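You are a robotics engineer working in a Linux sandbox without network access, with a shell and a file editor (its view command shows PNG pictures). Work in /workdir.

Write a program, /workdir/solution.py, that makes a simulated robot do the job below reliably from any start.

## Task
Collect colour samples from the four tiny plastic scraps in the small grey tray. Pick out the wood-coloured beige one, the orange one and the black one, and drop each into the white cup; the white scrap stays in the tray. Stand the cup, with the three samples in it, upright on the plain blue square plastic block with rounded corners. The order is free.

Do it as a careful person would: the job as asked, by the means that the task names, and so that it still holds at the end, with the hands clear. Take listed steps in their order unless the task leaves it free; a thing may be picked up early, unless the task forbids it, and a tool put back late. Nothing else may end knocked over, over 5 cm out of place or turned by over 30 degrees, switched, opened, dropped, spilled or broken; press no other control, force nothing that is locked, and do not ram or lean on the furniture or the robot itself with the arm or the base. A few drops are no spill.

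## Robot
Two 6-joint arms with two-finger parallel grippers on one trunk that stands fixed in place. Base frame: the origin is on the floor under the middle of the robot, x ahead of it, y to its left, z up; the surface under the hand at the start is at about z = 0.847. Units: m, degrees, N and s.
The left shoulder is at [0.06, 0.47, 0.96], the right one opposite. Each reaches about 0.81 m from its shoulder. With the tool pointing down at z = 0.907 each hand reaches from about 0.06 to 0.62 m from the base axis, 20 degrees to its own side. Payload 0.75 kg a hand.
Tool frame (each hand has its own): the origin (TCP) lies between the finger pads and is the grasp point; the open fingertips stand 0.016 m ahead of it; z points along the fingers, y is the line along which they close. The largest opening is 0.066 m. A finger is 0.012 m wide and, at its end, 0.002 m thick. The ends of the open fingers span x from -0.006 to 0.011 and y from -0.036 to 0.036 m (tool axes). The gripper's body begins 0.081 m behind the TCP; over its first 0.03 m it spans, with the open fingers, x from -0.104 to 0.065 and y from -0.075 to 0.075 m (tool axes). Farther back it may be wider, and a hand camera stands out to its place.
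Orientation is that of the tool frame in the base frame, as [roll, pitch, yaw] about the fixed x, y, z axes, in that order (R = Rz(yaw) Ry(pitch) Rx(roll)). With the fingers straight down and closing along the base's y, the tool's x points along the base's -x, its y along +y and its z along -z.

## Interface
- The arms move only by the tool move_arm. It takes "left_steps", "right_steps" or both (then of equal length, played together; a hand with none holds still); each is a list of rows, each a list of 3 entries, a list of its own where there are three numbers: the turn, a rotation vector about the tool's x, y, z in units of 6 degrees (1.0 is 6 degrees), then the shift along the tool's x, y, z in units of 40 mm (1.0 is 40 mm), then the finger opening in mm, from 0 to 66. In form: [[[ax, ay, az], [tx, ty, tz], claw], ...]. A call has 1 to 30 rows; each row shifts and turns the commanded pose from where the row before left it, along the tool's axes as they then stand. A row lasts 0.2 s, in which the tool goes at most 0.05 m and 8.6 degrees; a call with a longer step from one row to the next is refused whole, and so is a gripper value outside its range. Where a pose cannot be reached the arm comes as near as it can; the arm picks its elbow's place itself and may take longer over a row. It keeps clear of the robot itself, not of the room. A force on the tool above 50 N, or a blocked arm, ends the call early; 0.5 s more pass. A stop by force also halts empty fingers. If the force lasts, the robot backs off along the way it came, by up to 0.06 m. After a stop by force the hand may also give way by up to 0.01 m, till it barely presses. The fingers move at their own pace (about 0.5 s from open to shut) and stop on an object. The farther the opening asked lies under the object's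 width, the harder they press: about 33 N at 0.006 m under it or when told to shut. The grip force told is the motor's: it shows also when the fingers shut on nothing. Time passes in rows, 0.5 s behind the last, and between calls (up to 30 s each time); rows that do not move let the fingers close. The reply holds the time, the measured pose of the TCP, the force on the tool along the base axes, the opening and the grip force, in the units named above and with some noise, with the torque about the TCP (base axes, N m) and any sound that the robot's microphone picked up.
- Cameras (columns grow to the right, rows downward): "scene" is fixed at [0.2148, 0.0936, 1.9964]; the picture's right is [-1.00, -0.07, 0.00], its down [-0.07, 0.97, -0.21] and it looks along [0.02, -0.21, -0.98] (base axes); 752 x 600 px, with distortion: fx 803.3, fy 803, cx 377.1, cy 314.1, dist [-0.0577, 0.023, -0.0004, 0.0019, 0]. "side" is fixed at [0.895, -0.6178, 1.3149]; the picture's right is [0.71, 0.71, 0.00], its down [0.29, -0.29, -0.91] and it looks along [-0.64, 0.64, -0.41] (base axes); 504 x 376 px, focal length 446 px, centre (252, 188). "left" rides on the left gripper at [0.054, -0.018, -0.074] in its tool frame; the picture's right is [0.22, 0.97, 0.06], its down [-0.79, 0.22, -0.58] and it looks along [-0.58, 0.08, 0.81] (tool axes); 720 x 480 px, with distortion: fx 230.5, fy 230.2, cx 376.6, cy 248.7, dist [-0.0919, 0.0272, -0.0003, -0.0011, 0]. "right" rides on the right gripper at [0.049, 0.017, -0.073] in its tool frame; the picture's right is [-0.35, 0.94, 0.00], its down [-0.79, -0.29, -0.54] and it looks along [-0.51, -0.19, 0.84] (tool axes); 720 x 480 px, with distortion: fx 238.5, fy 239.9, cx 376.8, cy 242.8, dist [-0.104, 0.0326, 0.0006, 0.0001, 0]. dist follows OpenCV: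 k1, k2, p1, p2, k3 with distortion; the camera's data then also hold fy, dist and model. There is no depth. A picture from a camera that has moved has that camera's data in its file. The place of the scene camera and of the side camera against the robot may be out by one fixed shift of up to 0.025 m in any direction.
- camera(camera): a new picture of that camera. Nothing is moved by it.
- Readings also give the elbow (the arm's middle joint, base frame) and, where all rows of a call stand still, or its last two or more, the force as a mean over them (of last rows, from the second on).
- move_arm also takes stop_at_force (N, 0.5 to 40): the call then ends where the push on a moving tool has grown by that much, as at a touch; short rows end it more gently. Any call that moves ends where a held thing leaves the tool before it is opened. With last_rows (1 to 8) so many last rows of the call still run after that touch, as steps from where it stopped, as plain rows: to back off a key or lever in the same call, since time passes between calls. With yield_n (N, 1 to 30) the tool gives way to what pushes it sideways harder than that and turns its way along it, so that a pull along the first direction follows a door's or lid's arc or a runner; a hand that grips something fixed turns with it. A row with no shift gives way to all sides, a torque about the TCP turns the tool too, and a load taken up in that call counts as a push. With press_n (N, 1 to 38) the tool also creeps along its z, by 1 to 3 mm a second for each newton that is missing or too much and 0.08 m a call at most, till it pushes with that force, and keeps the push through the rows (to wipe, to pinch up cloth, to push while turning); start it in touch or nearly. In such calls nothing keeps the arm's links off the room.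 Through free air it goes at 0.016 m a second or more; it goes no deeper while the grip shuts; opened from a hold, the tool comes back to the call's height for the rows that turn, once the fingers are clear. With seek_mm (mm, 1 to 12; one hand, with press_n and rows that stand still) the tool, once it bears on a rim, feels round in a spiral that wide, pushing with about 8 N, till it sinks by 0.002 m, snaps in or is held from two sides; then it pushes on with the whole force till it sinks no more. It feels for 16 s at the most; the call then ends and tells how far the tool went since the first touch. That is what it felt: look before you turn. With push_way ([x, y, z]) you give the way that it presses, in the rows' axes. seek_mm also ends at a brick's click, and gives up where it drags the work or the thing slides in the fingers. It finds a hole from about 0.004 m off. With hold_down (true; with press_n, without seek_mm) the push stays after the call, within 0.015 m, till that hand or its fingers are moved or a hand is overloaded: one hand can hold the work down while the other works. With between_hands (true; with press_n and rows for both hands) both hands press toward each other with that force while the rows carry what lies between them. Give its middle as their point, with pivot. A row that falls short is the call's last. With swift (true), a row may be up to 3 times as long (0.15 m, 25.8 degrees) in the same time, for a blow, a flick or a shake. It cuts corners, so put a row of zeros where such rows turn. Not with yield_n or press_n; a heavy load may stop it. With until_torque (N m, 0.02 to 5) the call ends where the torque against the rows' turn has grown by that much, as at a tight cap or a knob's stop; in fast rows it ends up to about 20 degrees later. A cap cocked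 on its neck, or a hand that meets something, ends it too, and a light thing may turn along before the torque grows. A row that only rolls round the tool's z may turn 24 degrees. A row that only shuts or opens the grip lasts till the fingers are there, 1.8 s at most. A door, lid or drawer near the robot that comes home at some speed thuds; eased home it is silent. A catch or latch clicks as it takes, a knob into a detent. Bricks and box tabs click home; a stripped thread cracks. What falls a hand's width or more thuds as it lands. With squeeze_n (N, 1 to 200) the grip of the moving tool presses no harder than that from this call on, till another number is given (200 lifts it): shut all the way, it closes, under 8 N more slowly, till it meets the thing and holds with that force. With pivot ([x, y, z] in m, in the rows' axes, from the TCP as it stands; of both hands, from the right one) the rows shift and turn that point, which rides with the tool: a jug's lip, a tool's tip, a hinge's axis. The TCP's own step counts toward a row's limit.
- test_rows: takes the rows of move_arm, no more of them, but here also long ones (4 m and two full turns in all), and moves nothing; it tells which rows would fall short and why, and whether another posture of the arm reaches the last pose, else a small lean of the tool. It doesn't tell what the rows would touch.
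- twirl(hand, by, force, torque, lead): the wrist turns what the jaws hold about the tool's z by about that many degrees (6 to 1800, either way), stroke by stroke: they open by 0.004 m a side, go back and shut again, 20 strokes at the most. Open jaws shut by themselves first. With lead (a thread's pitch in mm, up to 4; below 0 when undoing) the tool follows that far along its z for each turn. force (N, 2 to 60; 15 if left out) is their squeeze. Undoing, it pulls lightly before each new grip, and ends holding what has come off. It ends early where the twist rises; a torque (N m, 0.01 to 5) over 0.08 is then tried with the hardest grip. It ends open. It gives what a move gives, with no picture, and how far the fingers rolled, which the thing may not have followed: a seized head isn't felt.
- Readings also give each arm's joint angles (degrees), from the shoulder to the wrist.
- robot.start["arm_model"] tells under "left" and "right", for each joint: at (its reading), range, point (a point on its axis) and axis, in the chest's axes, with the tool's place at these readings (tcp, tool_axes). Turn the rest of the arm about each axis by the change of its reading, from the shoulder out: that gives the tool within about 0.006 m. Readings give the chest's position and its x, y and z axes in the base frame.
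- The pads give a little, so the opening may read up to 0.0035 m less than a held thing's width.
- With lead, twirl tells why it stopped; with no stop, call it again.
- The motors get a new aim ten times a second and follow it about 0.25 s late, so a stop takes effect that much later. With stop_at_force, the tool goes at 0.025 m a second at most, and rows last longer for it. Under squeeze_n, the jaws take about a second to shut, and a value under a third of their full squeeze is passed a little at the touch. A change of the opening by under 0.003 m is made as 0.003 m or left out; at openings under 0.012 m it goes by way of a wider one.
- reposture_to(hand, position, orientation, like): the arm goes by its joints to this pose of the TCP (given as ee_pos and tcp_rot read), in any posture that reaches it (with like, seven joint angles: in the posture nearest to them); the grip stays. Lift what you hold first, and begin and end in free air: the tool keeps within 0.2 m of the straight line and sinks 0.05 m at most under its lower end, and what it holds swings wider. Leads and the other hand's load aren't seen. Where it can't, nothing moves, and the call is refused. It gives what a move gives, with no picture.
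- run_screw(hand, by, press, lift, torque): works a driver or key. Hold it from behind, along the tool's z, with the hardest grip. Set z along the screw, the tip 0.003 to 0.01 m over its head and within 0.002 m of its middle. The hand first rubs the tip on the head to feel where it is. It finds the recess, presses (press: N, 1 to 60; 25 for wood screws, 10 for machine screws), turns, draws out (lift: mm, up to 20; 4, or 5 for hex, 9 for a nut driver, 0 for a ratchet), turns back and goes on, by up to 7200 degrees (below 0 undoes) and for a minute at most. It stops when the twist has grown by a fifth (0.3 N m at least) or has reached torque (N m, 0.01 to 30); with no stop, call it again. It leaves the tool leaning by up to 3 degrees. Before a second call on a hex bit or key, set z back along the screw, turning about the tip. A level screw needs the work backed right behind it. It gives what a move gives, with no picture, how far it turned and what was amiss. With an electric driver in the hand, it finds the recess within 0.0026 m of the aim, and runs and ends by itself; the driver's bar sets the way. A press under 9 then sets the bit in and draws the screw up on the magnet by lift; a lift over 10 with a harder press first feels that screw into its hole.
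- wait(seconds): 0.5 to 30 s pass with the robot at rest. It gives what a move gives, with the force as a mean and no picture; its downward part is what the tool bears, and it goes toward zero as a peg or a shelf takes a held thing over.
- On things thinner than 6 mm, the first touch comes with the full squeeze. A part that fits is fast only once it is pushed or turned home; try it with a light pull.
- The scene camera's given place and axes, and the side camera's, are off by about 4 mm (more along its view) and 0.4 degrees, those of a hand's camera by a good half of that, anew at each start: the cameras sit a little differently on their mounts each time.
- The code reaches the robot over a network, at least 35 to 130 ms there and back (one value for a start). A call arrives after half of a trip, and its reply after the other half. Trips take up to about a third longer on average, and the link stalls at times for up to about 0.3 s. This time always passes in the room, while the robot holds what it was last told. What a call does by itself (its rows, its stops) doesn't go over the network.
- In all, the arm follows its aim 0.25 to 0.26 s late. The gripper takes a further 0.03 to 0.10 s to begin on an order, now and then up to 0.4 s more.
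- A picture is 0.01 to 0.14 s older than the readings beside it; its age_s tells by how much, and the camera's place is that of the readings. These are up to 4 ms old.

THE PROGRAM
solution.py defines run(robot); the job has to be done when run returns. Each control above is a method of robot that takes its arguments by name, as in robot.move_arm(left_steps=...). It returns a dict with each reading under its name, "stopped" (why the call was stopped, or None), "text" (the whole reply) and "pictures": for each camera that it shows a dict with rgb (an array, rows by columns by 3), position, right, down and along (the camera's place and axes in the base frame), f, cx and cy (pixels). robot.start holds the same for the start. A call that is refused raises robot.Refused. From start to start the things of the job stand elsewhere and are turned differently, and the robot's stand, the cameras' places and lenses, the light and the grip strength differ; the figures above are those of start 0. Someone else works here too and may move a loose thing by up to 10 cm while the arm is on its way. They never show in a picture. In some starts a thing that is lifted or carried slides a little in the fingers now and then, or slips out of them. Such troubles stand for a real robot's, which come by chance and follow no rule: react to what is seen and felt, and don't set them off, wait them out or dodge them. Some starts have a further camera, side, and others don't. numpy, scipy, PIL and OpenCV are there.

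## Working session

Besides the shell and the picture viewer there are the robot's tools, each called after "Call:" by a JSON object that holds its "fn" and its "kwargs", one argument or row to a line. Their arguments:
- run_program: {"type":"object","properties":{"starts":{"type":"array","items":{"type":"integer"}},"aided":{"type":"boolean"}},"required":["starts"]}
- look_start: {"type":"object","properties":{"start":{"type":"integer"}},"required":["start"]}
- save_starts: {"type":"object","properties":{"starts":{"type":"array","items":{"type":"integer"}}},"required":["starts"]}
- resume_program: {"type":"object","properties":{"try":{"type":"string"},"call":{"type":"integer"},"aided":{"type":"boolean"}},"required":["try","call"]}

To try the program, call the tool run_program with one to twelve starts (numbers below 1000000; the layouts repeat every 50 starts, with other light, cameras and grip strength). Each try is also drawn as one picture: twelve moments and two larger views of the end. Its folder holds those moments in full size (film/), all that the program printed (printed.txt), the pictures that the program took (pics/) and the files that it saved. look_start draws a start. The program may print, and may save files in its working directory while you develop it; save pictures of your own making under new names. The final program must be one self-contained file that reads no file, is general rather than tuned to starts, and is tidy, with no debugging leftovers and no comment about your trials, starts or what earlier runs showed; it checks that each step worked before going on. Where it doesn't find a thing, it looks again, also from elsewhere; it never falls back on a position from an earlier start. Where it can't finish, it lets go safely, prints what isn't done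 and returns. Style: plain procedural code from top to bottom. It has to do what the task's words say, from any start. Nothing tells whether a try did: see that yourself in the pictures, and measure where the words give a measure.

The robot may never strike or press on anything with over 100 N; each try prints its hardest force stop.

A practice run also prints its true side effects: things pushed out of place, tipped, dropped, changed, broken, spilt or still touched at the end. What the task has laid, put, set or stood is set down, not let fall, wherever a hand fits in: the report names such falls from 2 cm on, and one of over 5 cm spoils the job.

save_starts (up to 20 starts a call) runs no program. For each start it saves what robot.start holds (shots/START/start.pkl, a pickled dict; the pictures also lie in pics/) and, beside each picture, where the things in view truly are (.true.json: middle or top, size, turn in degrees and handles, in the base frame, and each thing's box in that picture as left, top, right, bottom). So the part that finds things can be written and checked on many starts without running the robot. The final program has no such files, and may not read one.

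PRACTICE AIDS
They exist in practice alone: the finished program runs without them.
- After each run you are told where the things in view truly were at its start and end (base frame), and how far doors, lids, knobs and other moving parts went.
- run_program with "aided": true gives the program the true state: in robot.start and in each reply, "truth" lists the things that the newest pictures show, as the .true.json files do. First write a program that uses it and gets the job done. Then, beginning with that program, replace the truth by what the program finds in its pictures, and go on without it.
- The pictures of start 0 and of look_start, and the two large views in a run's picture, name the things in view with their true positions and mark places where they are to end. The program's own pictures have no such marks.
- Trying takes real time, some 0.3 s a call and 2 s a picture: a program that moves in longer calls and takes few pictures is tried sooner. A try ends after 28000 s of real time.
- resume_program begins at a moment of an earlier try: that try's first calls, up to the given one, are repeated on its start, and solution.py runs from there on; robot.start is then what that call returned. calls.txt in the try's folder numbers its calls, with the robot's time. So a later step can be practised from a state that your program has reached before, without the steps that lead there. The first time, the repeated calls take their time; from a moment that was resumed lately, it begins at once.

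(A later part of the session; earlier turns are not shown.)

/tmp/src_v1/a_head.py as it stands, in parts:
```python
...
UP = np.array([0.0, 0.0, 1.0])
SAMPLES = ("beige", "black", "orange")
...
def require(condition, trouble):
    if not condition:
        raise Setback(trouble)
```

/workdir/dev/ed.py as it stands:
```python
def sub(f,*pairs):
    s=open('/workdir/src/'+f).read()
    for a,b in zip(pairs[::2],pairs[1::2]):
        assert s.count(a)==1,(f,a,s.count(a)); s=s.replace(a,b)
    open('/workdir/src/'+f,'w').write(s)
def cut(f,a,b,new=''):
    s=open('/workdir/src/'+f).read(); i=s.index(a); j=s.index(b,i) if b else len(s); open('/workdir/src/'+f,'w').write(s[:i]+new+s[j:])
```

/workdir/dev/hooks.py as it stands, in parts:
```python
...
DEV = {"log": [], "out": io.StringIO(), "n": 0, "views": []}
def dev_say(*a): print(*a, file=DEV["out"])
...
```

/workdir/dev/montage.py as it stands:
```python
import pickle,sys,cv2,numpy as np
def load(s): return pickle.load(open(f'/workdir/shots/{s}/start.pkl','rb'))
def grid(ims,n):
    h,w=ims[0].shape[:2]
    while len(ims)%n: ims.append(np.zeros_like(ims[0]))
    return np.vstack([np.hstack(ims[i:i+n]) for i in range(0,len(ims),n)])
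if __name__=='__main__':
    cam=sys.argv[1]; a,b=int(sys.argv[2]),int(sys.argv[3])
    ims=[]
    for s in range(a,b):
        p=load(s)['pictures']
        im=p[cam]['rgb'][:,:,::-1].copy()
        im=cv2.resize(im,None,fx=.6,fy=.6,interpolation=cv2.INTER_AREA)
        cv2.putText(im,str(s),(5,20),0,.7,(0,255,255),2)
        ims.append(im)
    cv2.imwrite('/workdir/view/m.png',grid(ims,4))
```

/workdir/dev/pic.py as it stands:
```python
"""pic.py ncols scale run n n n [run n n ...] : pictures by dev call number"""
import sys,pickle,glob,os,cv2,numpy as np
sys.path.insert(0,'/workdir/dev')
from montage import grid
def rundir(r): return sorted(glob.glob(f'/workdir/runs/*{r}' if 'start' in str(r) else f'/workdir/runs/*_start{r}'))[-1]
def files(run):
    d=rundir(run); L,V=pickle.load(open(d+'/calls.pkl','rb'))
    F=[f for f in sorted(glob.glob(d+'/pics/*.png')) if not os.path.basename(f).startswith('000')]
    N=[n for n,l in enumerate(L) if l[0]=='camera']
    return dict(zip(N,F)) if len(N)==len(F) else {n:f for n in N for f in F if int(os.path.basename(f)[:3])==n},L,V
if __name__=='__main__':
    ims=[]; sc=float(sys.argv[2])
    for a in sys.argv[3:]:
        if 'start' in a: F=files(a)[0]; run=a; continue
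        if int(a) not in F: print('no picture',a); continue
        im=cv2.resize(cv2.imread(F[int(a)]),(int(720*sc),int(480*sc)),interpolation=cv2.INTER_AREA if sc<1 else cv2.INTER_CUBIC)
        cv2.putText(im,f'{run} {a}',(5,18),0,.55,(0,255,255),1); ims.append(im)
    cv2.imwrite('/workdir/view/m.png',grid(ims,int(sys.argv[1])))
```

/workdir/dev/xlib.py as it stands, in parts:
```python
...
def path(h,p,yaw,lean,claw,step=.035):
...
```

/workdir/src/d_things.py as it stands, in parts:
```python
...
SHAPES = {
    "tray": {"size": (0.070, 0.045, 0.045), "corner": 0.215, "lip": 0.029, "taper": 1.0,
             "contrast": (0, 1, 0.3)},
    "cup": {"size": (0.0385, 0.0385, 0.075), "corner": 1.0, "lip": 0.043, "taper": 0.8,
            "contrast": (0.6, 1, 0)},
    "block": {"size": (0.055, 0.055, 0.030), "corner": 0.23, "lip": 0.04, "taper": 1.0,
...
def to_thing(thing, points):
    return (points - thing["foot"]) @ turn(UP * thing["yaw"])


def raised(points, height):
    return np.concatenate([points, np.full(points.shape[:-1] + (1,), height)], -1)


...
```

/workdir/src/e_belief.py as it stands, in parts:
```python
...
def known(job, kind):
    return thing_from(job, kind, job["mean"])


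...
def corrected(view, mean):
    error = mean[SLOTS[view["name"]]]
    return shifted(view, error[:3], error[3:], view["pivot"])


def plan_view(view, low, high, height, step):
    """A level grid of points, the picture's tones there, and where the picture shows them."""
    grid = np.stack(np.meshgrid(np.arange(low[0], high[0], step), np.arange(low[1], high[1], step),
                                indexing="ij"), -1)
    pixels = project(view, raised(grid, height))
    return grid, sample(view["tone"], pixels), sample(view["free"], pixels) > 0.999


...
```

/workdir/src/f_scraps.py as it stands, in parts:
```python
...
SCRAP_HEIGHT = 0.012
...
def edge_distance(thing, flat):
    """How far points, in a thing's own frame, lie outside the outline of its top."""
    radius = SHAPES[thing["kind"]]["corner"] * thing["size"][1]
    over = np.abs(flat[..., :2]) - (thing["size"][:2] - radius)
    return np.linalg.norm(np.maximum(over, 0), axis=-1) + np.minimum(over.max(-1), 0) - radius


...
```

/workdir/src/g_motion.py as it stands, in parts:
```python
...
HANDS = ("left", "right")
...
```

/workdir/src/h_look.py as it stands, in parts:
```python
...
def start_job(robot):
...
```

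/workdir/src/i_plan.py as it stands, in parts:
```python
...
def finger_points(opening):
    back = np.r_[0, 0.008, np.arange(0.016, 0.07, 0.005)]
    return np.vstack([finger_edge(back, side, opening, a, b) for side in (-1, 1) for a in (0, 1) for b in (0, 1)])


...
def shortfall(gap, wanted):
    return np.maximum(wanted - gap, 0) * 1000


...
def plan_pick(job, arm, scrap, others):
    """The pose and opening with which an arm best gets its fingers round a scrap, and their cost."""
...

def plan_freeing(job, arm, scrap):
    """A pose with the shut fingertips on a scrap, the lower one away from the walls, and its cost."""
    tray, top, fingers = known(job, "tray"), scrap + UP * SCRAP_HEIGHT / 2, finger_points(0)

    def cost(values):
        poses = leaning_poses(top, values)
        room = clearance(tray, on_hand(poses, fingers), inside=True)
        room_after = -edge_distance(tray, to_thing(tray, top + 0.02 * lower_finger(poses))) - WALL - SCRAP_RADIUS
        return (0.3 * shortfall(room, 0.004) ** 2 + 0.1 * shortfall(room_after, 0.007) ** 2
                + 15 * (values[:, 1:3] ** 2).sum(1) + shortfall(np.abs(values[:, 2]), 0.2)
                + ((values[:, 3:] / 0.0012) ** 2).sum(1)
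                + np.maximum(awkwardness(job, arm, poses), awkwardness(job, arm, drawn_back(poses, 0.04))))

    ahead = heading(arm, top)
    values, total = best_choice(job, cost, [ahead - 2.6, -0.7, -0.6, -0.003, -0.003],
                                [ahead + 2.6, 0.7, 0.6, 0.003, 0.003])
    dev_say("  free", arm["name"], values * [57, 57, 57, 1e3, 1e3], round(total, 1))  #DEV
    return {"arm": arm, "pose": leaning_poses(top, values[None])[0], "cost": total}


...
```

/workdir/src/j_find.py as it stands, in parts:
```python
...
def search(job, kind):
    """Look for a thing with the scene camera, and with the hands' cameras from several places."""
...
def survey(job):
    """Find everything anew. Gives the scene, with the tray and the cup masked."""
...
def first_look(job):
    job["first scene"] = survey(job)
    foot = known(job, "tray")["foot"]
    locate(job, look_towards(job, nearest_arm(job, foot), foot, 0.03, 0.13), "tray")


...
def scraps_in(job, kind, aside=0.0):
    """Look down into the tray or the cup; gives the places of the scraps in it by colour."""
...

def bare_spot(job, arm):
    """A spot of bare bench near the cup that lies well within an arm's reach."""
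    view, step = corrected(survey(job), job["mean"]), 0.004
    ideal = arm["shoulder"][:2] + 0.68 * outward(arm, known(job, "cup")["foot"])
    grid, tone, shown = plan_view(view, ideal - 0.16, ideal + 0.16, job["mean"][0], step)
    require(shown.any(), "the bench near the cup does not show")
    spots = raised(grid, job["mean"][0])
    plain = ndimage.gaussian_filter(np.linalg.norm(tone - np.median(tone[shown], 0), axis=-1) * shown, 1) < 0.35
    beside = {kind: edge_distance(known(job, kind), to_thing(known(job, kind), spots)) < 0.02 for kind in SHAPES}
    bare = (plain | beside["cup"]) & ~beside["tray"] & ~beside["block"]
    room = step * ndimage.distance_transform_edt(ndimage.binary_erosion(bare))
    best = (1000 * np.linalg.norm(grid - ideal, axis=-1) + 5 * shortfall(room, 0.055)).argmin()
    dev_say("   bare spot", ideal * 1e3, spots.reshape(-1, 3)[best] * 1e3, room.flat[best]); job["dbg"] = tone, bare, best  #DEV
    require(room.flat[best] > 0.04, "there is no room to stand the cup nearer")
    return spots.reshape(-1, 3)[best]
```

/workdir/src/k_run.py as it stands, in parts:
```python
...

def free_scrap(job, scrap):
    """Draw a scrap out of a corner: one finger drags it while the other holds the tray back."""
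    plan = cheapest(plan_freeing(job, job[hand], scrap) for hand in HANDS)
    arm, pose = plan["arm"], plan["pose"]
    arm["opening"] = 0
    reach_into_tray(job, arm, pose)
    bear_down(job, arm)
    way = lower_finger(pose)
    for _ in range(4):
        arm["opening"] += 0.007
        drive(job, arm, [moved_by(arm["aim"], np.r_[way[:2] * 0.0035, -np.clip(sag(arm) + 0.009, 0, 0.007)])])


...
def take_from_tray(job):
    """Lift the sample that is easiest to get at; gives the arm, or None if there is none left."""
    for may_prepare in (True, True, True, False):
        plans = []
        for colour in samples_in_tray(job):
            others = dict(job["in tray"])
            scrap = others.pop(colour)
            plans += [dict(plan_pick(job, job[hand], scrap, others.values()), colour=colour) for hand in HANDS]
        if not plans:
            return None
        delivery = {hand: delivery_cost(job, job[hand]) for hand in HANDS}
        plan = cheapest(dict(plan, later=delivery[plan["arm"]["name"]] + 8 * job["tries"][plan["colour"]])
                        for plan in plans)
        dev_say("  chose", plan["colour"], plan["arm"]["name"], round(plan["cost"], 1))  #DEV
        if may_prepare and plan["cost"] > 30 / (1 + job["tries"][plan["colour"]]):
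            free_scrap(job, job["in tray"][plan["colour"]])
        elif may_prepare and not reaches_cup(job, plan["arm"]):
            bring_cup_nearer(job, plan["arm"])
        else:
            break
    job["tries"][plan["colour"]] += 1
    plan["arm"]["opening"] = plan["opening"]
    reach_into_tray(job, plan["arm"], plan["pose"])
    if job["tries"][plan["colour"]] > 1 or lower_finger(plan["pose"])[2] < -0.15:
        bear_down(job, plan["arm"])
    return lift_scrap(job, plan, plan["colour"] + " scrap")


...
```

```bash
cd /workdir && sed -n 226,290p runs/038_start268/dev.txt | grep -v "look \|ease miss" | cut -c1-165; python3 - <<'E'
import pickle,numpy as np
np.set_printoptions(precision=0,suppress=True)
L,V=pickle.load(open('runs/038_start268/calls.pkl','rb'))
for n in range(120,150):
    T=L[n][2].get('truth',[])
    print(n,[ (x['name'][:5],np.array(x['centre'])*1e3,x.get('tilt')) for x in T if 'centre' in x and ((x['name']=='purge scrap' and x['centre'][1]>0.01) or x['name']=='scrap tray')])
E
python3 - <<'E'
import sys,glob,cv2
sys.path.insert(0,'/workdir/dev')
from montage import grid
F=sorted(glob.glob('/workdir/runs/038_start298/pics/*scene.png'))
cv2.imwrite('/workdir/view/m.png',grid([cv2.imread(F[i]) for i in (2,-3)],2))
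E
```

```text
  free right [ 2.1 -5.4 24.7  0.1 -0.1] 3.9
113 t161 r go_through<travel<reach_into_tray [367, 24, 64, 2, -7, 24] lag [  2.5  -1.3 -12. ] F [15, 16, 2] w0.0 g0 
114   right sees tray 0/1 score 0.87 m1.00 v0.57 c1 [372.9 -13.  851.6] 75 [70.9 44.3 46.3] err [ 4.9  7.2 -3.5 -2.3  0.9 -1.9]
115 t162 r ease_to<reach_into_tray<free_scrap [363, 34, 62, 2, -6, 25] lag [ 3.1 -1.2 -9. ] F [12, 13, 3] w0.0 g0 
116 t162 r ease_to<reach_into_tray<free_scrap [362, 34, 59, 2, -6, 25] lag [ 3.2 -1.4 -6. ] F [11, 12, 4] w0.0 g0 
117   right sees tray 0/1 score 0.87 m1.00 v0.58 c1 [373.1 -13.2 851.7] 75 [70.9 44.3 46.3] err [ 4.3  7.5 -4.1 -2.3  0.6 -1.9]
118 t164 r ease_to<reach_into_tray<free_scrap [360, 39, 53, 2, -6, 25] lag [ 2.3 -2.4  2.4] F [-6, -8, 3] w0.0 g0 
119 t164 r ease_to<reach_into_tray<free_scrap [359, 40, 39, 2, -6, 24] lag [ 0.7 -3.6  0.3] F [-13, -17, 0] w0.0 g0 
120 t165 r ease_to<reach_into_tray<free_scrap [360, 45, 35, 2, -6, 24] lag [ 0.5 -3.   0.3] F [-13, -19, -1] w0.0 g0 
121   right sees tray 0/1 score 0.84 m0.98 v0.55 c0 [373.1 -13.2 851.6] 75 [70.9 44.3 46.4] err [ 4.1  7.5 -4.  -2.3  0.5 -1.9]
122 t166 r ease_to<reach_into_tray<free_scrap [360, 50, 25, 2, -6, 25] lag [ 1.9 -2.   1.5] F [-8, -10, 3] w0.0 g0 
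123 t167 r ease_to<reach_into_tray<free_scrap [358, 51, 17, 2, -6, 25] lag [ 2.  -2.1  0.5] F [-11, -15, 0] w0.0 g0 
124 t168 r bear_down<free_scrap<take_from_tray [358, 52, 15, 2, -6, 25] lag [ 2.  -1.4  5.2] F [-12, -15, 4] w0.0 g0 
125 t168 r bear_down<free_scrap<take_from_tray [359, 54, 15, 2, -6, 25] lag [3.  0.4 8.1] F [1, 1, 8] w0.0 g0 
126 t170 r free_scrap<take_from_tray<collect_samples [359, 56, 16, 2, -6, 26] lag [2.7 5.7 9.8] F [10, 13, 10] w5.3 g0 
127 t171 r free_scrap<take_from_tray<collect_samples [357, 52, 11, 2, -6, 25] lag [0.9 4.7 4.8] F [12, 14, 9] w14.8 g2 
128 t172 r free_scrap<take_from_tray<collect_samples [358, 49, 9, 2, -6, 26] lag [1.6 5.3 7.2] F [12, 16, 11] w21.7 g3 
129 t173 r free_scrap<take_from_tray<collect_samples [357, 48, 9, 2, -6, 26] lag [0.9 7.2 9.1] F [9, 13, 9] w26.6 g0 
130 t176 r go_through<travel<close_in [409, 5, 140, -5, -2, 21] lag [ -1.6   2.  -18.6] F [14, 16, 3] w27.7 g0 
131   right sees tray 0/1 score 1.00 m1.00 v1.00 c7 [372.7 -13.1 852. ] 76 [70.8 44.3 46.2] err [ 7.8  5.9 -4.4 -3.  -0.  -3.3]
131   scraps ora a179 (58.6 33.1) bei a0 (47.1 36.7) whi a117 (-42.0 -12.3) bla a0 (48.0 39.6)
  plan left [-18.9   0.7  17.2   2.1  -1.7  22.8] 69.3
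  plan right [161.1  17.7 -19.9  -0.9   2.4  25.4] 55.6
  drop left [-66.3  43.    3.8   8.5   3.1  -1.6] 19.2
  drop right [ 46.6   5.4   0.1   3.5  -0.5 -12.9] 13.5
  chose orange left 69.3
  free left [-1.9  0.1 11.5  0.  -0.3] 14.9
  free right [ 8.9 -6.5 26.1  0.1 -0.4] 4.5
132 t178 r go_through<travel<reach_into_tray [370, 21, 70, 8, -10, 25] lag [ 2.5 -2.4 -6.5] F [11, 12, 4] w0.0 g23 
133   right sees tray 0/1 score 0.89 m1.00 v0.63 c1 [372.7 -13.1 851.9] 76 [70.8 44.3 46.2] err [ 8.4  6.2 -3.6 -3.   0.2 -2.8]
134 t179 r ease_to<reach_into_tray<free_scrap [365, 31, 68, 9, -10, 25] lag [ 2.9 -2.2  0.8] F [6, 7, 5] w0.0 g24 
135 t180 r ease_to<reach_into_tray<free_scrap [365, 32, 62, 9, -10, 25] lag [ 3.5 -1.7  4. ] F [1, 0, 5] w0.0 g24 
136 t181 r ease_to<reach_into_tray<free_scrap [363, 33, 55, 9, -11, 25] lag [ 3.4 -1.5  3. ] F [-4, -7, 4] w0.0 g23 
137   right sees tray 0/1 score 0.84 m0.97 v0.56 c0 [372.6 -13.3 851.9] 76 [70.8 44.3 46.2] err [ 8.6  6.6 -3.9 -2.9  0.4 -2.7]
138 t182 r ease_to<reach_into_tray<free_scrap [358, 40, 44, 9, -11, 25] lag [ 0.5 -0.9  3.9] F [-4, -6, 3] w0.0 g23 
139 t183 r ease_to<reach_into_tray<free_scrap [361, 42, 37, 9, -10, 25] lag [ 1.7 -0.8  3.7] F [-1, -2, 4] w0.0 g23 
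140   right sees tray 0/3 score 0.75 m0.90 v0.48 c0 [372.7 -13.2 852. ] 76 [70.8 44.3 46.2] err [ 8.3  6.4 -4.3 -2.8  0.3 -2.7]
141 t184 r ease_to<reach_into_tray<free_scrap [358, 48, 25, 9, -10, 25] lag [ 2.2 -0.8  3.9] F [0, 0, 4] w0.0 g23 
142 t185 r ease_to<reach_into_tray<free_scrap [356, 50, 16, 9, -11, 25] lag [ 2.3 -1.6  1.8] F [-4, -5, 4] w0.0 g24 
143 t185 r bear_down<free_scrap<take_from_tray [357, 52, 14, 9, -10, 25] lag [3.  0.5 6.9] F [3, 1, 7] w0.0 g23 
144 t187 r free_scrap<take_from_tray<collect_samples [356, 51, 11, 9, -11, 25] lag [1.3 2.5 5.7] F [8, 8, 8] w6.1 g1 
145 t188 r free_scrap<take_from_tray<collect_samples [355, 49, 6, 9, -11, 26] lag [-0.   4.2  3.9] F [10, 13, 8] w13.3 g0 
146 t189 r free_scrap<take_from_tray<collect_samples [355, 49, 7, 9, -11, 26] lag [-0.5  7.7 10.5] F [12, 17, 11] w20.1 g0 
147 t190 r free_scrap<take_from_tray<collect_samples [355, 48, 9, 9, -10, 27] lag [-0.3  9.1 12.3] F [12, 17, 13] w26.6 g0 
148 t192 r go_through<travel<close_in [412, 19, 111, 3, -4, 25] lag [ -3.3  -0.4 -26.7] F [0, 0, -8] w28.1 g0 
149   right sees tray 0/1 score 0.95 m0.95 v0.99 c21 [371.9 -12.7 852.5] 76 [70.6 44.1 46.2] err [13.3  2.3 -4.6 -3.8 -0.4 -1. ]
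149   scraps ora a0 (-0.1 -0.1) bei a0 (-0.1 -0.1) whi a105 (-45.5 -16.0) bla a0 (59.7 39.1)
120 [('purge', array([352.,  42., 860.]), 0), ('scrap', array([369., -23., 873.]), 0)]
121 [('purge', array([352.,  42., 860.]), 0), ('scrap', array([369., -23., 873.]), 0)]
122 [('purge', array([352.,  42., 860.]), 0), ('scrap', array([369., -23., 873.]), 0)]
123 [('purge', array([352.,  42., 860.]), 0), ('scrap', array([369., -23., 873.]), 0)]
124 [('purge', array([352.,  44., 860.]), 1), ('scrap', array([369., -23., 873.]), 0)]
125 [('purge', array([353.,  45., 860.]), 2), ('scrap', array([370., -21., 873.]), 0)]
126 [('purge', array([353.,  45., 860.]), 2), ('scrap', array([369., -21., 873.]), 0)]
127 [('purge', array([349.,  52., 860.]), 0), ('scrap', array([368., -12., 873.]), 0)]
128 [('purge', array([349.,  53., 860.]), 5), ('scrap', array([368., -13., 873.]), 0)]
129 [('purge', array([348.,  50., 860.]), 0), ('scrap', array([368., -16., 873.]), 0)]
130 [('purge', array([345.,  43., 860.]), 0), ('scrap', array([365., -22., 873.]), 0)]
131 [('purge', array([345.,  43., 860.]), 0), ('scrap', array([365., -22., 873.]), 0)]
132 [('purge', array([345.,  43., 860.]), 0), ('scrap', array([365., -22., 873.]), 0)]
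133 [('purge', array([345.,  43., 860.]), 0), ('scrap', array([365., -22., 873.]), 0)]
134 [('purge', array([345.,  43., 860.]), 0), ('scrap', array([365., -22., 873.]), 0)]
135 [('purge', array([345.,  43., 860.]), 0), ('scrap', array([365., -22., 873.]), 0)]
136 [('purge', array([345.,  43., 860.]), 0), ('scrap', array([365., -22., 873.]), 0)]
137 [('purge', array([345.,  43., 860.]), 0), ('scrap', array([365., -22., 873.]), 0)]
138 [('purge', array([345.,  43., 860.]), 0), ('scrap', array([365., -22., 873.]), 0)]
139 [('purge', array([345.,  43., 860.]), 0), ('scrap', array([365., -22., 873.]), 0)]
140 [('purge', array([345.,  43., 860.]), 0), ('scrap', array([365., -22., 873.]), 0)]
141 [('purge', array([345.,  43., 860.]), 0), ('scrap', array([365., -22., 873.]), 0)]
142 [('purge', array([345.,  43., 860.]), 0), ('scrap', array([365., -22., 873.]), 0)]
143 [('purge', array([346.,  45., 860.]), 0), ('scrap', array([365., -21., 873.]), 0)]
144 [('purge', array([342.,  51., 860.]), 0), ('scrap', array([363., -15., 873.]), 0)]
145 [('purge', array([341.,  54., 861.]), 0), ('scrap', array([361., -12., 873.]), 0)]
146 [('purge', array([343.,  56., 860.]), 4), ('scrap', array([360., -10., 873.]), 0)]
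147 [('purge', array([342.,  58., 865.]), 4), ('scrap', array([359.,  -9., 873.]), 0)]
148 [('purge', array([406.,  30., 963.]), 12), ('scrap', array([357., -15., 873.]), 0)]
149 [('purge', array([406.,  30., 963.]), 12), ('scrap', array([357., -15., 873.]), 0)]
```

View /workdir/view/m.png

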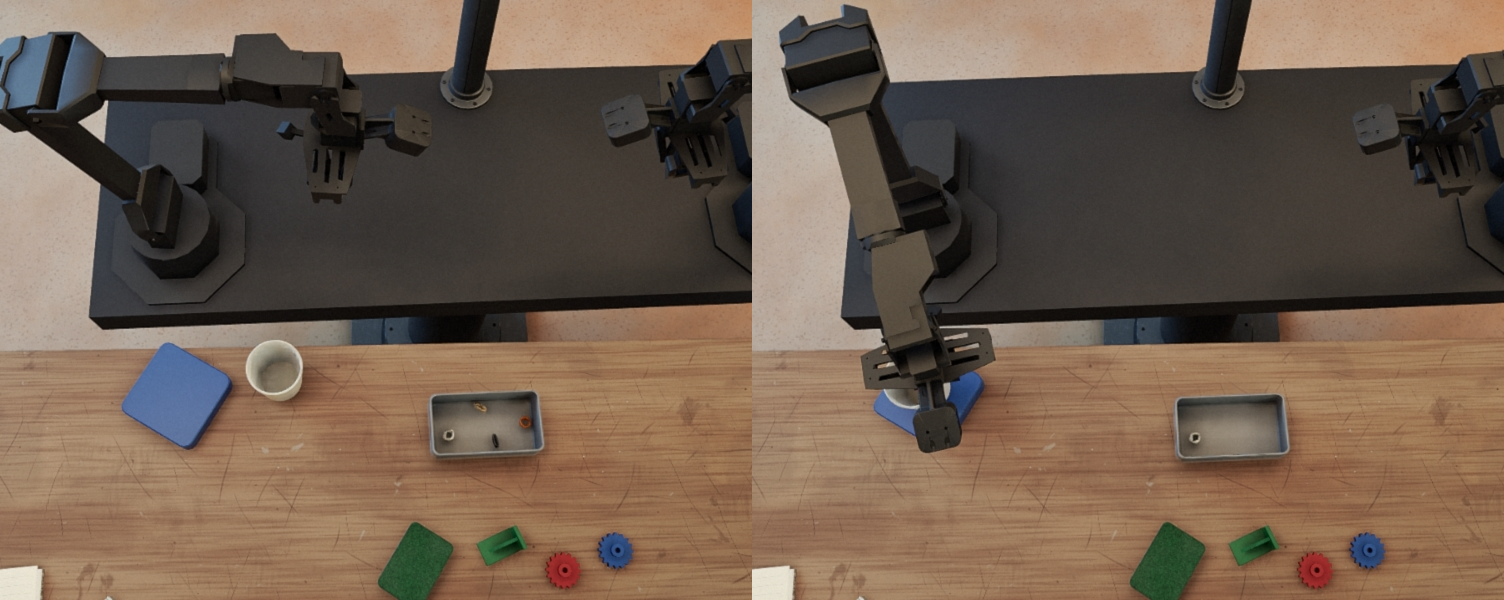

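```bash
cd /workdir && for f in $(grep -l "free_scrap" runs/0[23]*/dev.txt); do echo "== $f"; grep -n "chose\|  free \|scraps\|SETBACK" $f | grep -B2 -A5 "free left" | cut -c1-150; done 2>/dev/null | head -120; python3 - <<'E'
import numpy as np
S=np.load('/workdir/dev/scrapspots.npy'); d=S[:,2:]-np.abs(S[:,:2])
print(S[(d[:,0]<22)&(d[:,1]<22)])
E
```

```text
== runs/031_start168/dev.txt
127: 64   scraps ora a192 (59.1 32.3) bei a0 (-48.0 -11.4) whi a111 (-46.1 -10.2) bla a0 (49.0 40.1)
132:  chose orange right 57.2
133:  free left [-111.4   -3.5  -11.5    1.1    0.7] 9.8
134:  free right [-1.3 -6.8 23.   0.1 -0.2] 4.0
161: 82   scraps ora a188 (58.4 34.2) bei a1 (48.9 40.4) whi a85 (-52.2 -10.7) bla a6 (-61.8 -16.1)
166:  chose orange right 56.0
189:SETBACK the orange scrap is not in the fingers
198:102   scraps ora a177 (58.6 32.9) bei a0 (-50.3 -9.0) whi a85 (-51.4 -10.0) bla a10 (-60.9 -16.4)
203:  chose orange right 54.4
204:  free left [-3.  -5.  13.   0.9 -1.4] 10.5
205:  free right [ 8.4 -6.2 24.5  0.3 -0.5] 4.8
235:121   scraps ora a156 (45.5 32.1) bei a0 (60.7 37.5) whi a78 (-53.3 -9.3) bla a0 (-64.3 -14.6)
240:  chose orange right 13.3
286:150   scraps ora a125 (-0.5 -3.8) bei a92 (-16.4 5.8) whi a4 (-14.3 -6.9) bla a97 (-3.1 -19.7)
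291:152   scraps ora a0 (-0.0 -0.2) bei a0 (-59.1 -9.8) whi a53 (-54.6 -9.2) bla a1 (-64.4 -15.4)
== runs/038_start268/dev.txt
219:112   scraps ora a183 (59.7 31.7) bei a2 (67.6 40.3) whi a115 (-40.8 -11.0) bla a0 (50.3 39.7)
224:  chose orange left 70.5
225:  free left [-7.7 -1.3 11.8  1.4 -0.4] 11.6
226:  free right [ 2.1 -5.4 24.7  0.1 -0.1] 3.9
255:131   scraps ora a179 (58.6 33.1) bei a0 (47.1 36.7) whi a117 (-42.0 -12.3) bla a0 (48.0 39.6)
260:  chose orange left 69.3
261:  free left [-1.9  0.1 11.5  0.  -0.3] 14.9
262:  free right [ 8.9 -6.5 26.1  0.1 -0.4] 4.5
290:149   scraps ora a0 (-0.1 -0.1) bei a0 (-0.1 -0.1) whi a105 (-45.5 -16.0) bla a0 (59.7 39.1)
295:151   scraps ora a0 (-0.1 -0.1) bei a0 (-44.9 -15.2) whi a110 (-45.1 -16.1) bla a0 (58.1 39.0)
300:153   scraps ora a0 (-0.0 -0.1) bei a0 (-0.0 -0.1) whi a82 (-45.0 -16.7) bla a1 (-47.0 -27.1)
352:181   scraps ora a0 (-0.2 -0.2) bei a125 (7.1 -17.6) whi a0 (-0.2 -0.2) bla a65 (18.7 -6.8)
[[-60. -31.  71.  44.]
 [-49. -31.  68.  48.]]
```

```bash
cd /workdir && cat dev/xlib.py dev/x_drag.py; ls -d runs/*start*18 runs/*start*68; python3 dev/pic.py 3 0.7 038_start268 112 121 140 149 153 193
```

```text
import numpy as np, cv2, pickle, time
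from scipy.spatial.transform import Rotation as Ro
np.set_printoptions(precision=4,suppress=True,linewidth=200)
def rot(st,h): return Ro.from_euler('xyz',st[h+'_tcp_rot'],degrees=True).as_matrix()
def pos(st,h): return np.array(st[h+'_ee_pos'])
SH={'left':np.array([.06,.47,.96]),'right':np.array([.06,-.47,.96])}
DOWN=np.diag([-1.,1,-1])
def orient(h,p,yaw,tilt):
    d=np.array(p)-SH[h]; d[2]=0; d/=np.linalg.norm(d)
    ax=np.cross(d,[0,0,1.])
    return Ro.from_rotvec(ax*np.radians(tilt)).as_matrix()@Ro.from_euler('z',yaw,degrees=True).as_matrix()@DOWN
def rows(p0,R0,p1,R1,claw,step=.03,ang=7.,still=0):
    rv=Ro.from_matrix(R0.T@R1).as_rotvec()
    n=int(max(1,np.ceil(np.linalg.norm(p1-p0)/step),np.ceil(np.degrees(np.linalg.norm(rv))/ang)))
    out=[];R=R0
    for i in range(n):
        out.append([list(map(float,np.degrees(rv)/n/6)),list(map(float,R.T@(p1-p0)/n/.04)),claw])
        R=R@Ro.from_rotvec(rv/n).as_matrix()
    return out+[[[0,0,0],[0,0,0],claw]]*still
LOG=[]
def axes(yaw,lean):
    return Ro.from_rotvec(np.radians([lean[1],-lean[0],0])).as_matrix()@Ro.from_euler('z',yaw,degrees=True).as_matrix()@DOWN
def stretch(h,p,lean): return np.linalg.norm(p-.2*axes(0,lean)[:,2]-SH[h])
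def needlean(h,p,extra=(0,0),lim=.585):
    d=(np.array(p)-SH[h])[:2]; d/=np.linalg.norm(d)
    for t in range(0,70):
        if stretch(h,p,d*t+extra)<lim: break
    return d*t+extra
def azim(h,p): return np.degrees(np.arctan2(p[1]-SH[h][1],p[0]-SH[h][0]))
ARM={}
def init(st):
    for h in SH: ARM[h]=dict(p=pos(st,h),R=rot(st,h),yaw=0.,lean=np.zeros(2))
def path(h,p,yaw,lean,claw,step=.035):
    a=ARM[h]; p=np.array(p,float); lean=np.array(lean,float)
    n=int(max(1,np.ceil(np.linalg.norm(p-a['p'])/step),np.ceil((abs(yaw-a['yaw'])+np.linalg.norm(lean-a['lean']))/7.5)))
    out=[];P,R=a['p'],a['R']
    for i in range(1,n+1):
        s=i/n; P1=a['p']+s*(p-a['p']); R1=axes(a['yaw']+s*(yaw-a['yaw']),a['lean']+s*(lean-a['lean']))
        out.append([(np.degrees(Ro.from_matrix(R.T@R1).as_rotvec())/6).tolist(),(R.T@(P1-P)/.04).tolist(),claw]); P,R=P1,R1
    ARM[h]=dict(p=p,R=R,yaw=yaw,lean=lean)
    return out
def go(robot,h,p,yaw,lean,claw,tag='',**kw):
    rw=path(h,p,yaw,lean,claw)
    for i in range(0,len(rw),30): r=robot.move_arm(**{h+'_steps':rw[i:i+30]},**kw)
    r['cmd']=(h,ARM[h]['p'],ARM[h]['R']); r['tag']=tag; LOG.append(r)
    if r['stopped']: print('stopped',tag,r['stopped'])
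    return r
TR={}
def note(r):
    sc=[t for t in r.get('truth',[]) if t['name']=='purge scrap']
    if len(sc)==4 or (sc and 'scraps' not in TR): TR['scraps']=sc
    for t in r.get('truth',[]):
        if 'centre' in t and t['name'] in ('scrap tray','desiccant cup','weighing riser'): TR[t['name']]=t
def snap(robot,c,tag):
    r=robot.camera(camera=c); note(r); r['tag']=tag; r['TR']=dict(TR)
    q=dict(r); q['pictures']={c:dict(r['pictures'][c],rgb=None)}
    LOG.append(q); return r['pictures'][c]
def run(robot):
    job = start_job(robot)
    for hand in HANDS: park(job, job[hand])
    view = look(job, "scene")
    for kind in ("block", "cup", "tray"): locate(job, view, kind)
    tray = known(job, "tray")
    arm = nearest_arm(job, tray["foot"])
    travel(job, arm, view_pose(arm, tray["foot"], 0.07, 0.13))
    look_into_tray(job, arm)
    for colour, press in (("orange", 0.003), (None, 0)):
        tray = known(job, "tray")
        travel(job, arm, plan_look(job, arm, to_room(tray, raised(ring("tray", tray["size"])[0][::2], tray["size"][2])), tray["foot"][2] + 0.11)[0])
        job["scraps"] = look_into_tray(job, arm)[1]
        if colour is None: continue
        colour = max(("orange", "beige", "black"), key=lambda c: (np.abs(job["scraps"][c]["at"]) - tray["size"])[:2].min())
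        at = job["scraps"][colour]["at"] + UP * SCRAP_HEIGHT / 2
        for hand in HANDS: plan_pick(job, job[hand], colour)
        place = to_room(known(job, "tray"), at)
        plans = {hand: plan_freeing(job, job[hand], colour) for hand in HANDS}
        arm = job[min(HANDS, key=lambda hand: plans[hand][1])]
        pose, arm["opening"] = plans[arm["name"]][0], 0
        travel(job, arm, drawn_back(pose, 0.055))
        for rise in (0.035, 0.012, 0):
            look_into_tray(job, arm)
            goal = moved_by(pose, to_room(known(job, "tray"), at) - place)
            ease_to(job, arm, drawn_back(goal, rise), 0.002 + rise / 5)
        way = raised(unit(known(job, "tray")["foot"][:2] - goal[:2]), 0)
        look(job, arm["name"])
        drive(job, arm, [moved_by(arm["aim"], -UP * press)], step=0.001)
        look(job, arm["name"])
        way = lower_finger(goal) * [1, 1, -1]
        for k in range(4):
            arm["opening"] += 0.007
            drive(job, arm, [moved_by(arm["aim"], way * 0.0035)])
            look(job, arm["name"])
        go_through(job, arm, [moved_by(true_pose(job, arm), UP * 0.07)])
runs/008_start18
runs/009_start18
runs/010_start18
runs/010_start68
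runs/011_start18
runs/013_start18
runs/019_start68
runs/031_start168
runs/038_start268
```

View /workdir/view/m.png

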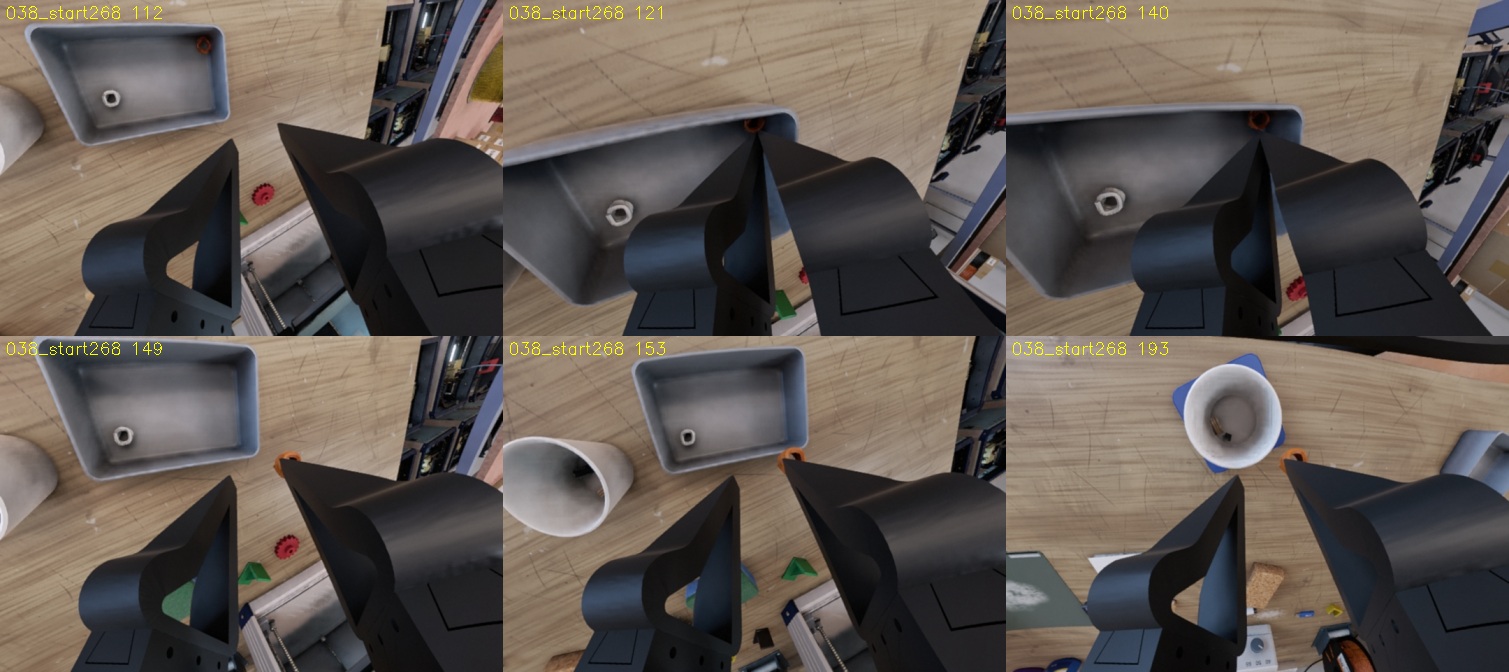

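```bash
cd /workdir/dev && python3 - <<'E'
from ed import *
cut('j_find.py','def bare_spot',None,'''def bare_spot(job):
    """A spot of bare bench with room for the cup, about half way from the cup to the tray."""
    view, step = corrected(survey(job), job["mean"]), 0.004
    middle = (known(job, "cup")["foot"] + known(job, "tray")["foot"])[:2] / 2
    grid, tone, shown = plan_view(view, middle - 0.12, middle + 0.12, job["mean"][0], step)
    spots, away = raised(grid, job["mean"][0]), np.linalg.norm(grid - middle, axis=-1)
    require(shown[away < 0.04].any(), "the bench between the cup and the tray does not show")
    odd = np.linalg.norm(tone - np.median(tone[shown & (away < 0.04)], 0), axis=-1) * shown
    beside = {kind: edge_distance(known(job, kind), to_thing(known(job, kind), spots)) < 0.02 for kind in SHAPES}
    bare = ((ndimage.gaussian_filter(odd, 1) < 0.35) | beside["cup"]) & ~beside["tray"] & ~beside["block"]
    room = step * ndimage.distance_transform_edt(bare & (away < 0.1))
    best = (1000 * away + 5 * shortfall(room, 0.05)).argmin()
    dev_say("   bare spot", middle * 1e3, spots.reshape(-1, 3)[best] * 1e3, room.flat[best]); job["dbg"] = tone, bare, best  #DEV
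    require(room.flat[best] > 0.04, "there is no room to stand the cup nearer")
    return spots.reshape(-1, 3)[best]
''')
sub('k_run.py','bare_spot(job, arm)','bare_spot(job)')
sub('i_plan.py','''def plan_freeing(job, arm, scrap):
    """A pose with the shut fingertips on a scrap, the lower one away from the walls, and its cost."""
    tray, top, fingers = known(job, "tray"), scrap + UP * SCRAP_HEIGHT / 2, finger_points(0)
''','''def plan_freeing(job, arm, colour):
    """A pose with the shut fingertips on a scrap, the lower one away from the walls, and its cost."""
    tray, top, fingers = known(job, "tray"), job["in tray"][colour] + UP * SCRAP_HEIGHT / 2, finger_points(0)
    off_centre = [0.006 * (colour == "orange"), 0]      # a fingertip would wedge in the orange scrap's hole
''','''+ ((values[:, 3:] / 0.0012) ** 2).sum(1)''','''+ (((np.abs(values[:, 3:]) - off_centre) / 0.0012) ** 2).sum(1)''',
'''-0.6, -0.003, -0.003],''','''-0.6, -0.008, -0.003],''','''0.6, 0.003, 0.003])''','''0.6, 0.008, 0.003])''')
sub('k_run.py','def free_scrap(job, scrap):','def free_scrap(job, colour):','plan_freeing(job, job[hand], scrap)','plan_freeing(job, job[hand], colour)','free_scrap(job, job["in tray"][plan["colour"]])','free_scrap(job, plan["colour"])')
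E
cat > x_free.py <<'E'


# ---- experiment: only the freeing move
def run(robot):
    job = start_job(robot)
    first_look(job)
    scraps_in(job, "tray")
    def cost(c): return min(plan_pick(job, job[h], job["in tray"][c], [])["cost"] for h in HANDS)
    colour = max(SAMPLES, key=cost)
    for k in range(2):
        a, c = to_thing(known(job, "tray"), job["in tray"][colour])[:2] * 1e3, cost(colour)
        if k and c < 30: break
        free_scrap(job, colour)
        if colour not in scraps_in(job, "tray"): print("GONE"); break
        print(colour, a, round(c), "->", to_thing(known(job, "tray"), job["in tray"][colour])[:2] * 1e3, round(cost(colour)))
E
cat > free.py <<'E'
"""free.py BATCH: fingertips and scrap in the tray's frame during the freeing"""
import sys,glob,pickle,numpy as np,re
np.set_printoptions(precision=0,suppress=True)
def rot(a): a=np.radians(a); return np.array([[np.cos(a),np.sin(a)],[-np.sin(a),np.cos(a)]])
for d in sorted(f for a in sys.argv[1:] for f in glob.glob(f'/workdir/runs/{a}*')):
    L,V=pickle.load(open(d+'/calls.pkl','rb')); print('==',d[-12:]); prev=None
    for l in open(d+'/dev.txt'):
        m=re.search(r'sees tray .* c\d+ \[([^\]]*)\] (-?\d+)',l)
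        if m:
            bel=np.array(m.group(1).split(),float)[:2]; n=int(l.split()[0]); tr=[x for x in L[n][2]['truth'] if x['name']=='scrap tray' and 'centre' in x]
            if tr: t0=np.array(tr[0]['centre'][:2])*1e3; z0=tr[0]['foot_top_z'][0]*1e3
        if l.startswith('  free'): print(l.rstrip())
        m=re.match(r' *(\d+) t\d+ (.) (\S*free_scrap\S*) \[([^\]]*)\] lag \[([^\]]*)\] F \[([^\]]*)\] w(\S+)',l)
        if m:
            n=int(m.group(1)); p=np.array(m.group(4).split(','),float); T=L[n][2]['truth']; p[:2]+=t0-bel
            tr=[np.array(x['centre'][:2])*1e3 for x in T if x['name']=='scrap tray' and 'centre' in x]
            S=[x for x in T if x['name']=='purge scrap' and 'centre' in x]
            if not S or not tr: continue
            s=min(S,key=lambda x:np.linalg.norm(np.array(x['centre'][:2])*1e3-p[:2])); c=np.array(s['centre'])*1e3
            if m.group(3).startswith('ease'): c0=c[:2]
            txt='%3d %s %-4s tip %s z%2.0f w%4s sag%3.0f Fz%3s | scrap %s z%.0f tilt %d | tray %s'%(n,m.group(2),m.group(3)[:4],p[:2]-c0,p[2],m.group(7),float(m.group(5).split()[2]),m.group(6).split()[-1],c[:2]-c0,c[2]-z0,s['tilt'],tr[0]-t0)
            if m.group(3).startswith('ease'): prev=txt
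            else:
                if prev: print(prev); prev=None
                print(txt)
E
cd /workdir && python3 dev/free.py 031_start168; python3 dev/build.py dev/x_free.py
```

```text
== 031_start168
  free left [-111.4   -3.5  -11.5    1.1    0.7] 9.8
  free right [-1.3 -6.8 23.   0.1 -0.2] 4.0
 74 r ease tip [ 0. -0.] z17 w 0.0 sag -5 Fz  0 | scrap [0. 0.] z10 tilt 0 | tray [0. 0.]
 75 r bear tip [2. 2.] z14 w 0.0 sag -0 Fz  4 | scrap [0. 0.] z10 tilt 5 | tray [0. 0.]
 76 r bear tip [4. 5.] z14 w 0.0 sag  7 Fz  8 | scrap [2. 3.] z10 tilt 6 | tray [1. 3.]
 77 r free tip [4. 6.] z15 w 4.3 sag 10 Fz 14 | scrap [1. 2.] z10 tilt 6 | tray [3. 4.]
 78 r free tip [4. 2.] z10 w15.2 sag  4 Fz 11 | scrap [-1.  5.] z10 tilt 4 | tray [4. 8.]
 79 r free tip [ 4. -0.] z 8 w22.0 sag  7 Fz 12 | scrap [-1.  7.] z10 tilt 3 | tray [4. 9.]
 80 r free tip [ 4. -2.] z 8 w26.4 sag  9 Fz 12 | scrap [-1.  6.] z10 tilt 0 | tray [4. 6.]
  free left [-3.  -5.  13.   0.9 -1.4] 10.5
  free right [ 8.4 -6.2 24.5  0.3 -0.5] 4.8
114 r ease tip [ 1. -3.] z13 w 0.0 sag  6 Fz  2 | scrap [0. 0.] z10 tilt 0 | tray [0. 0.]
115 r bear tip [ 2. -1.] z13 w 0.0 sag 11 Fz  5 | scrap [0. 0.] z10 tilt 0 | tray [0. 1.]
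116 r free tip [3. 0.] z14 w 5.0 sag 12 Fz 12 | scrap [ 0. -1.] z11 tilt 11 | tray [2. 3.]
117 r free tip [ 3. -5.] z10 w13.9 sag  8 Fz  4 | scrap [-1. -6.] z11 tilt 90 | tray [ 5. 10.]
118 r free tip [ 2. -7.] z 6 w20.5 sag  5 Fz  7 | scrap [-1. -6.] z11 tilt 90 | tray [ 5. 11.]
119 r free tip [ 2. -7.] z 7 w26.7 sag 10 Fz  9 | scrap [-1. -9.] z11 tilt 90 | tray [5. 8.]
1487 lines
unused: ['time']
```

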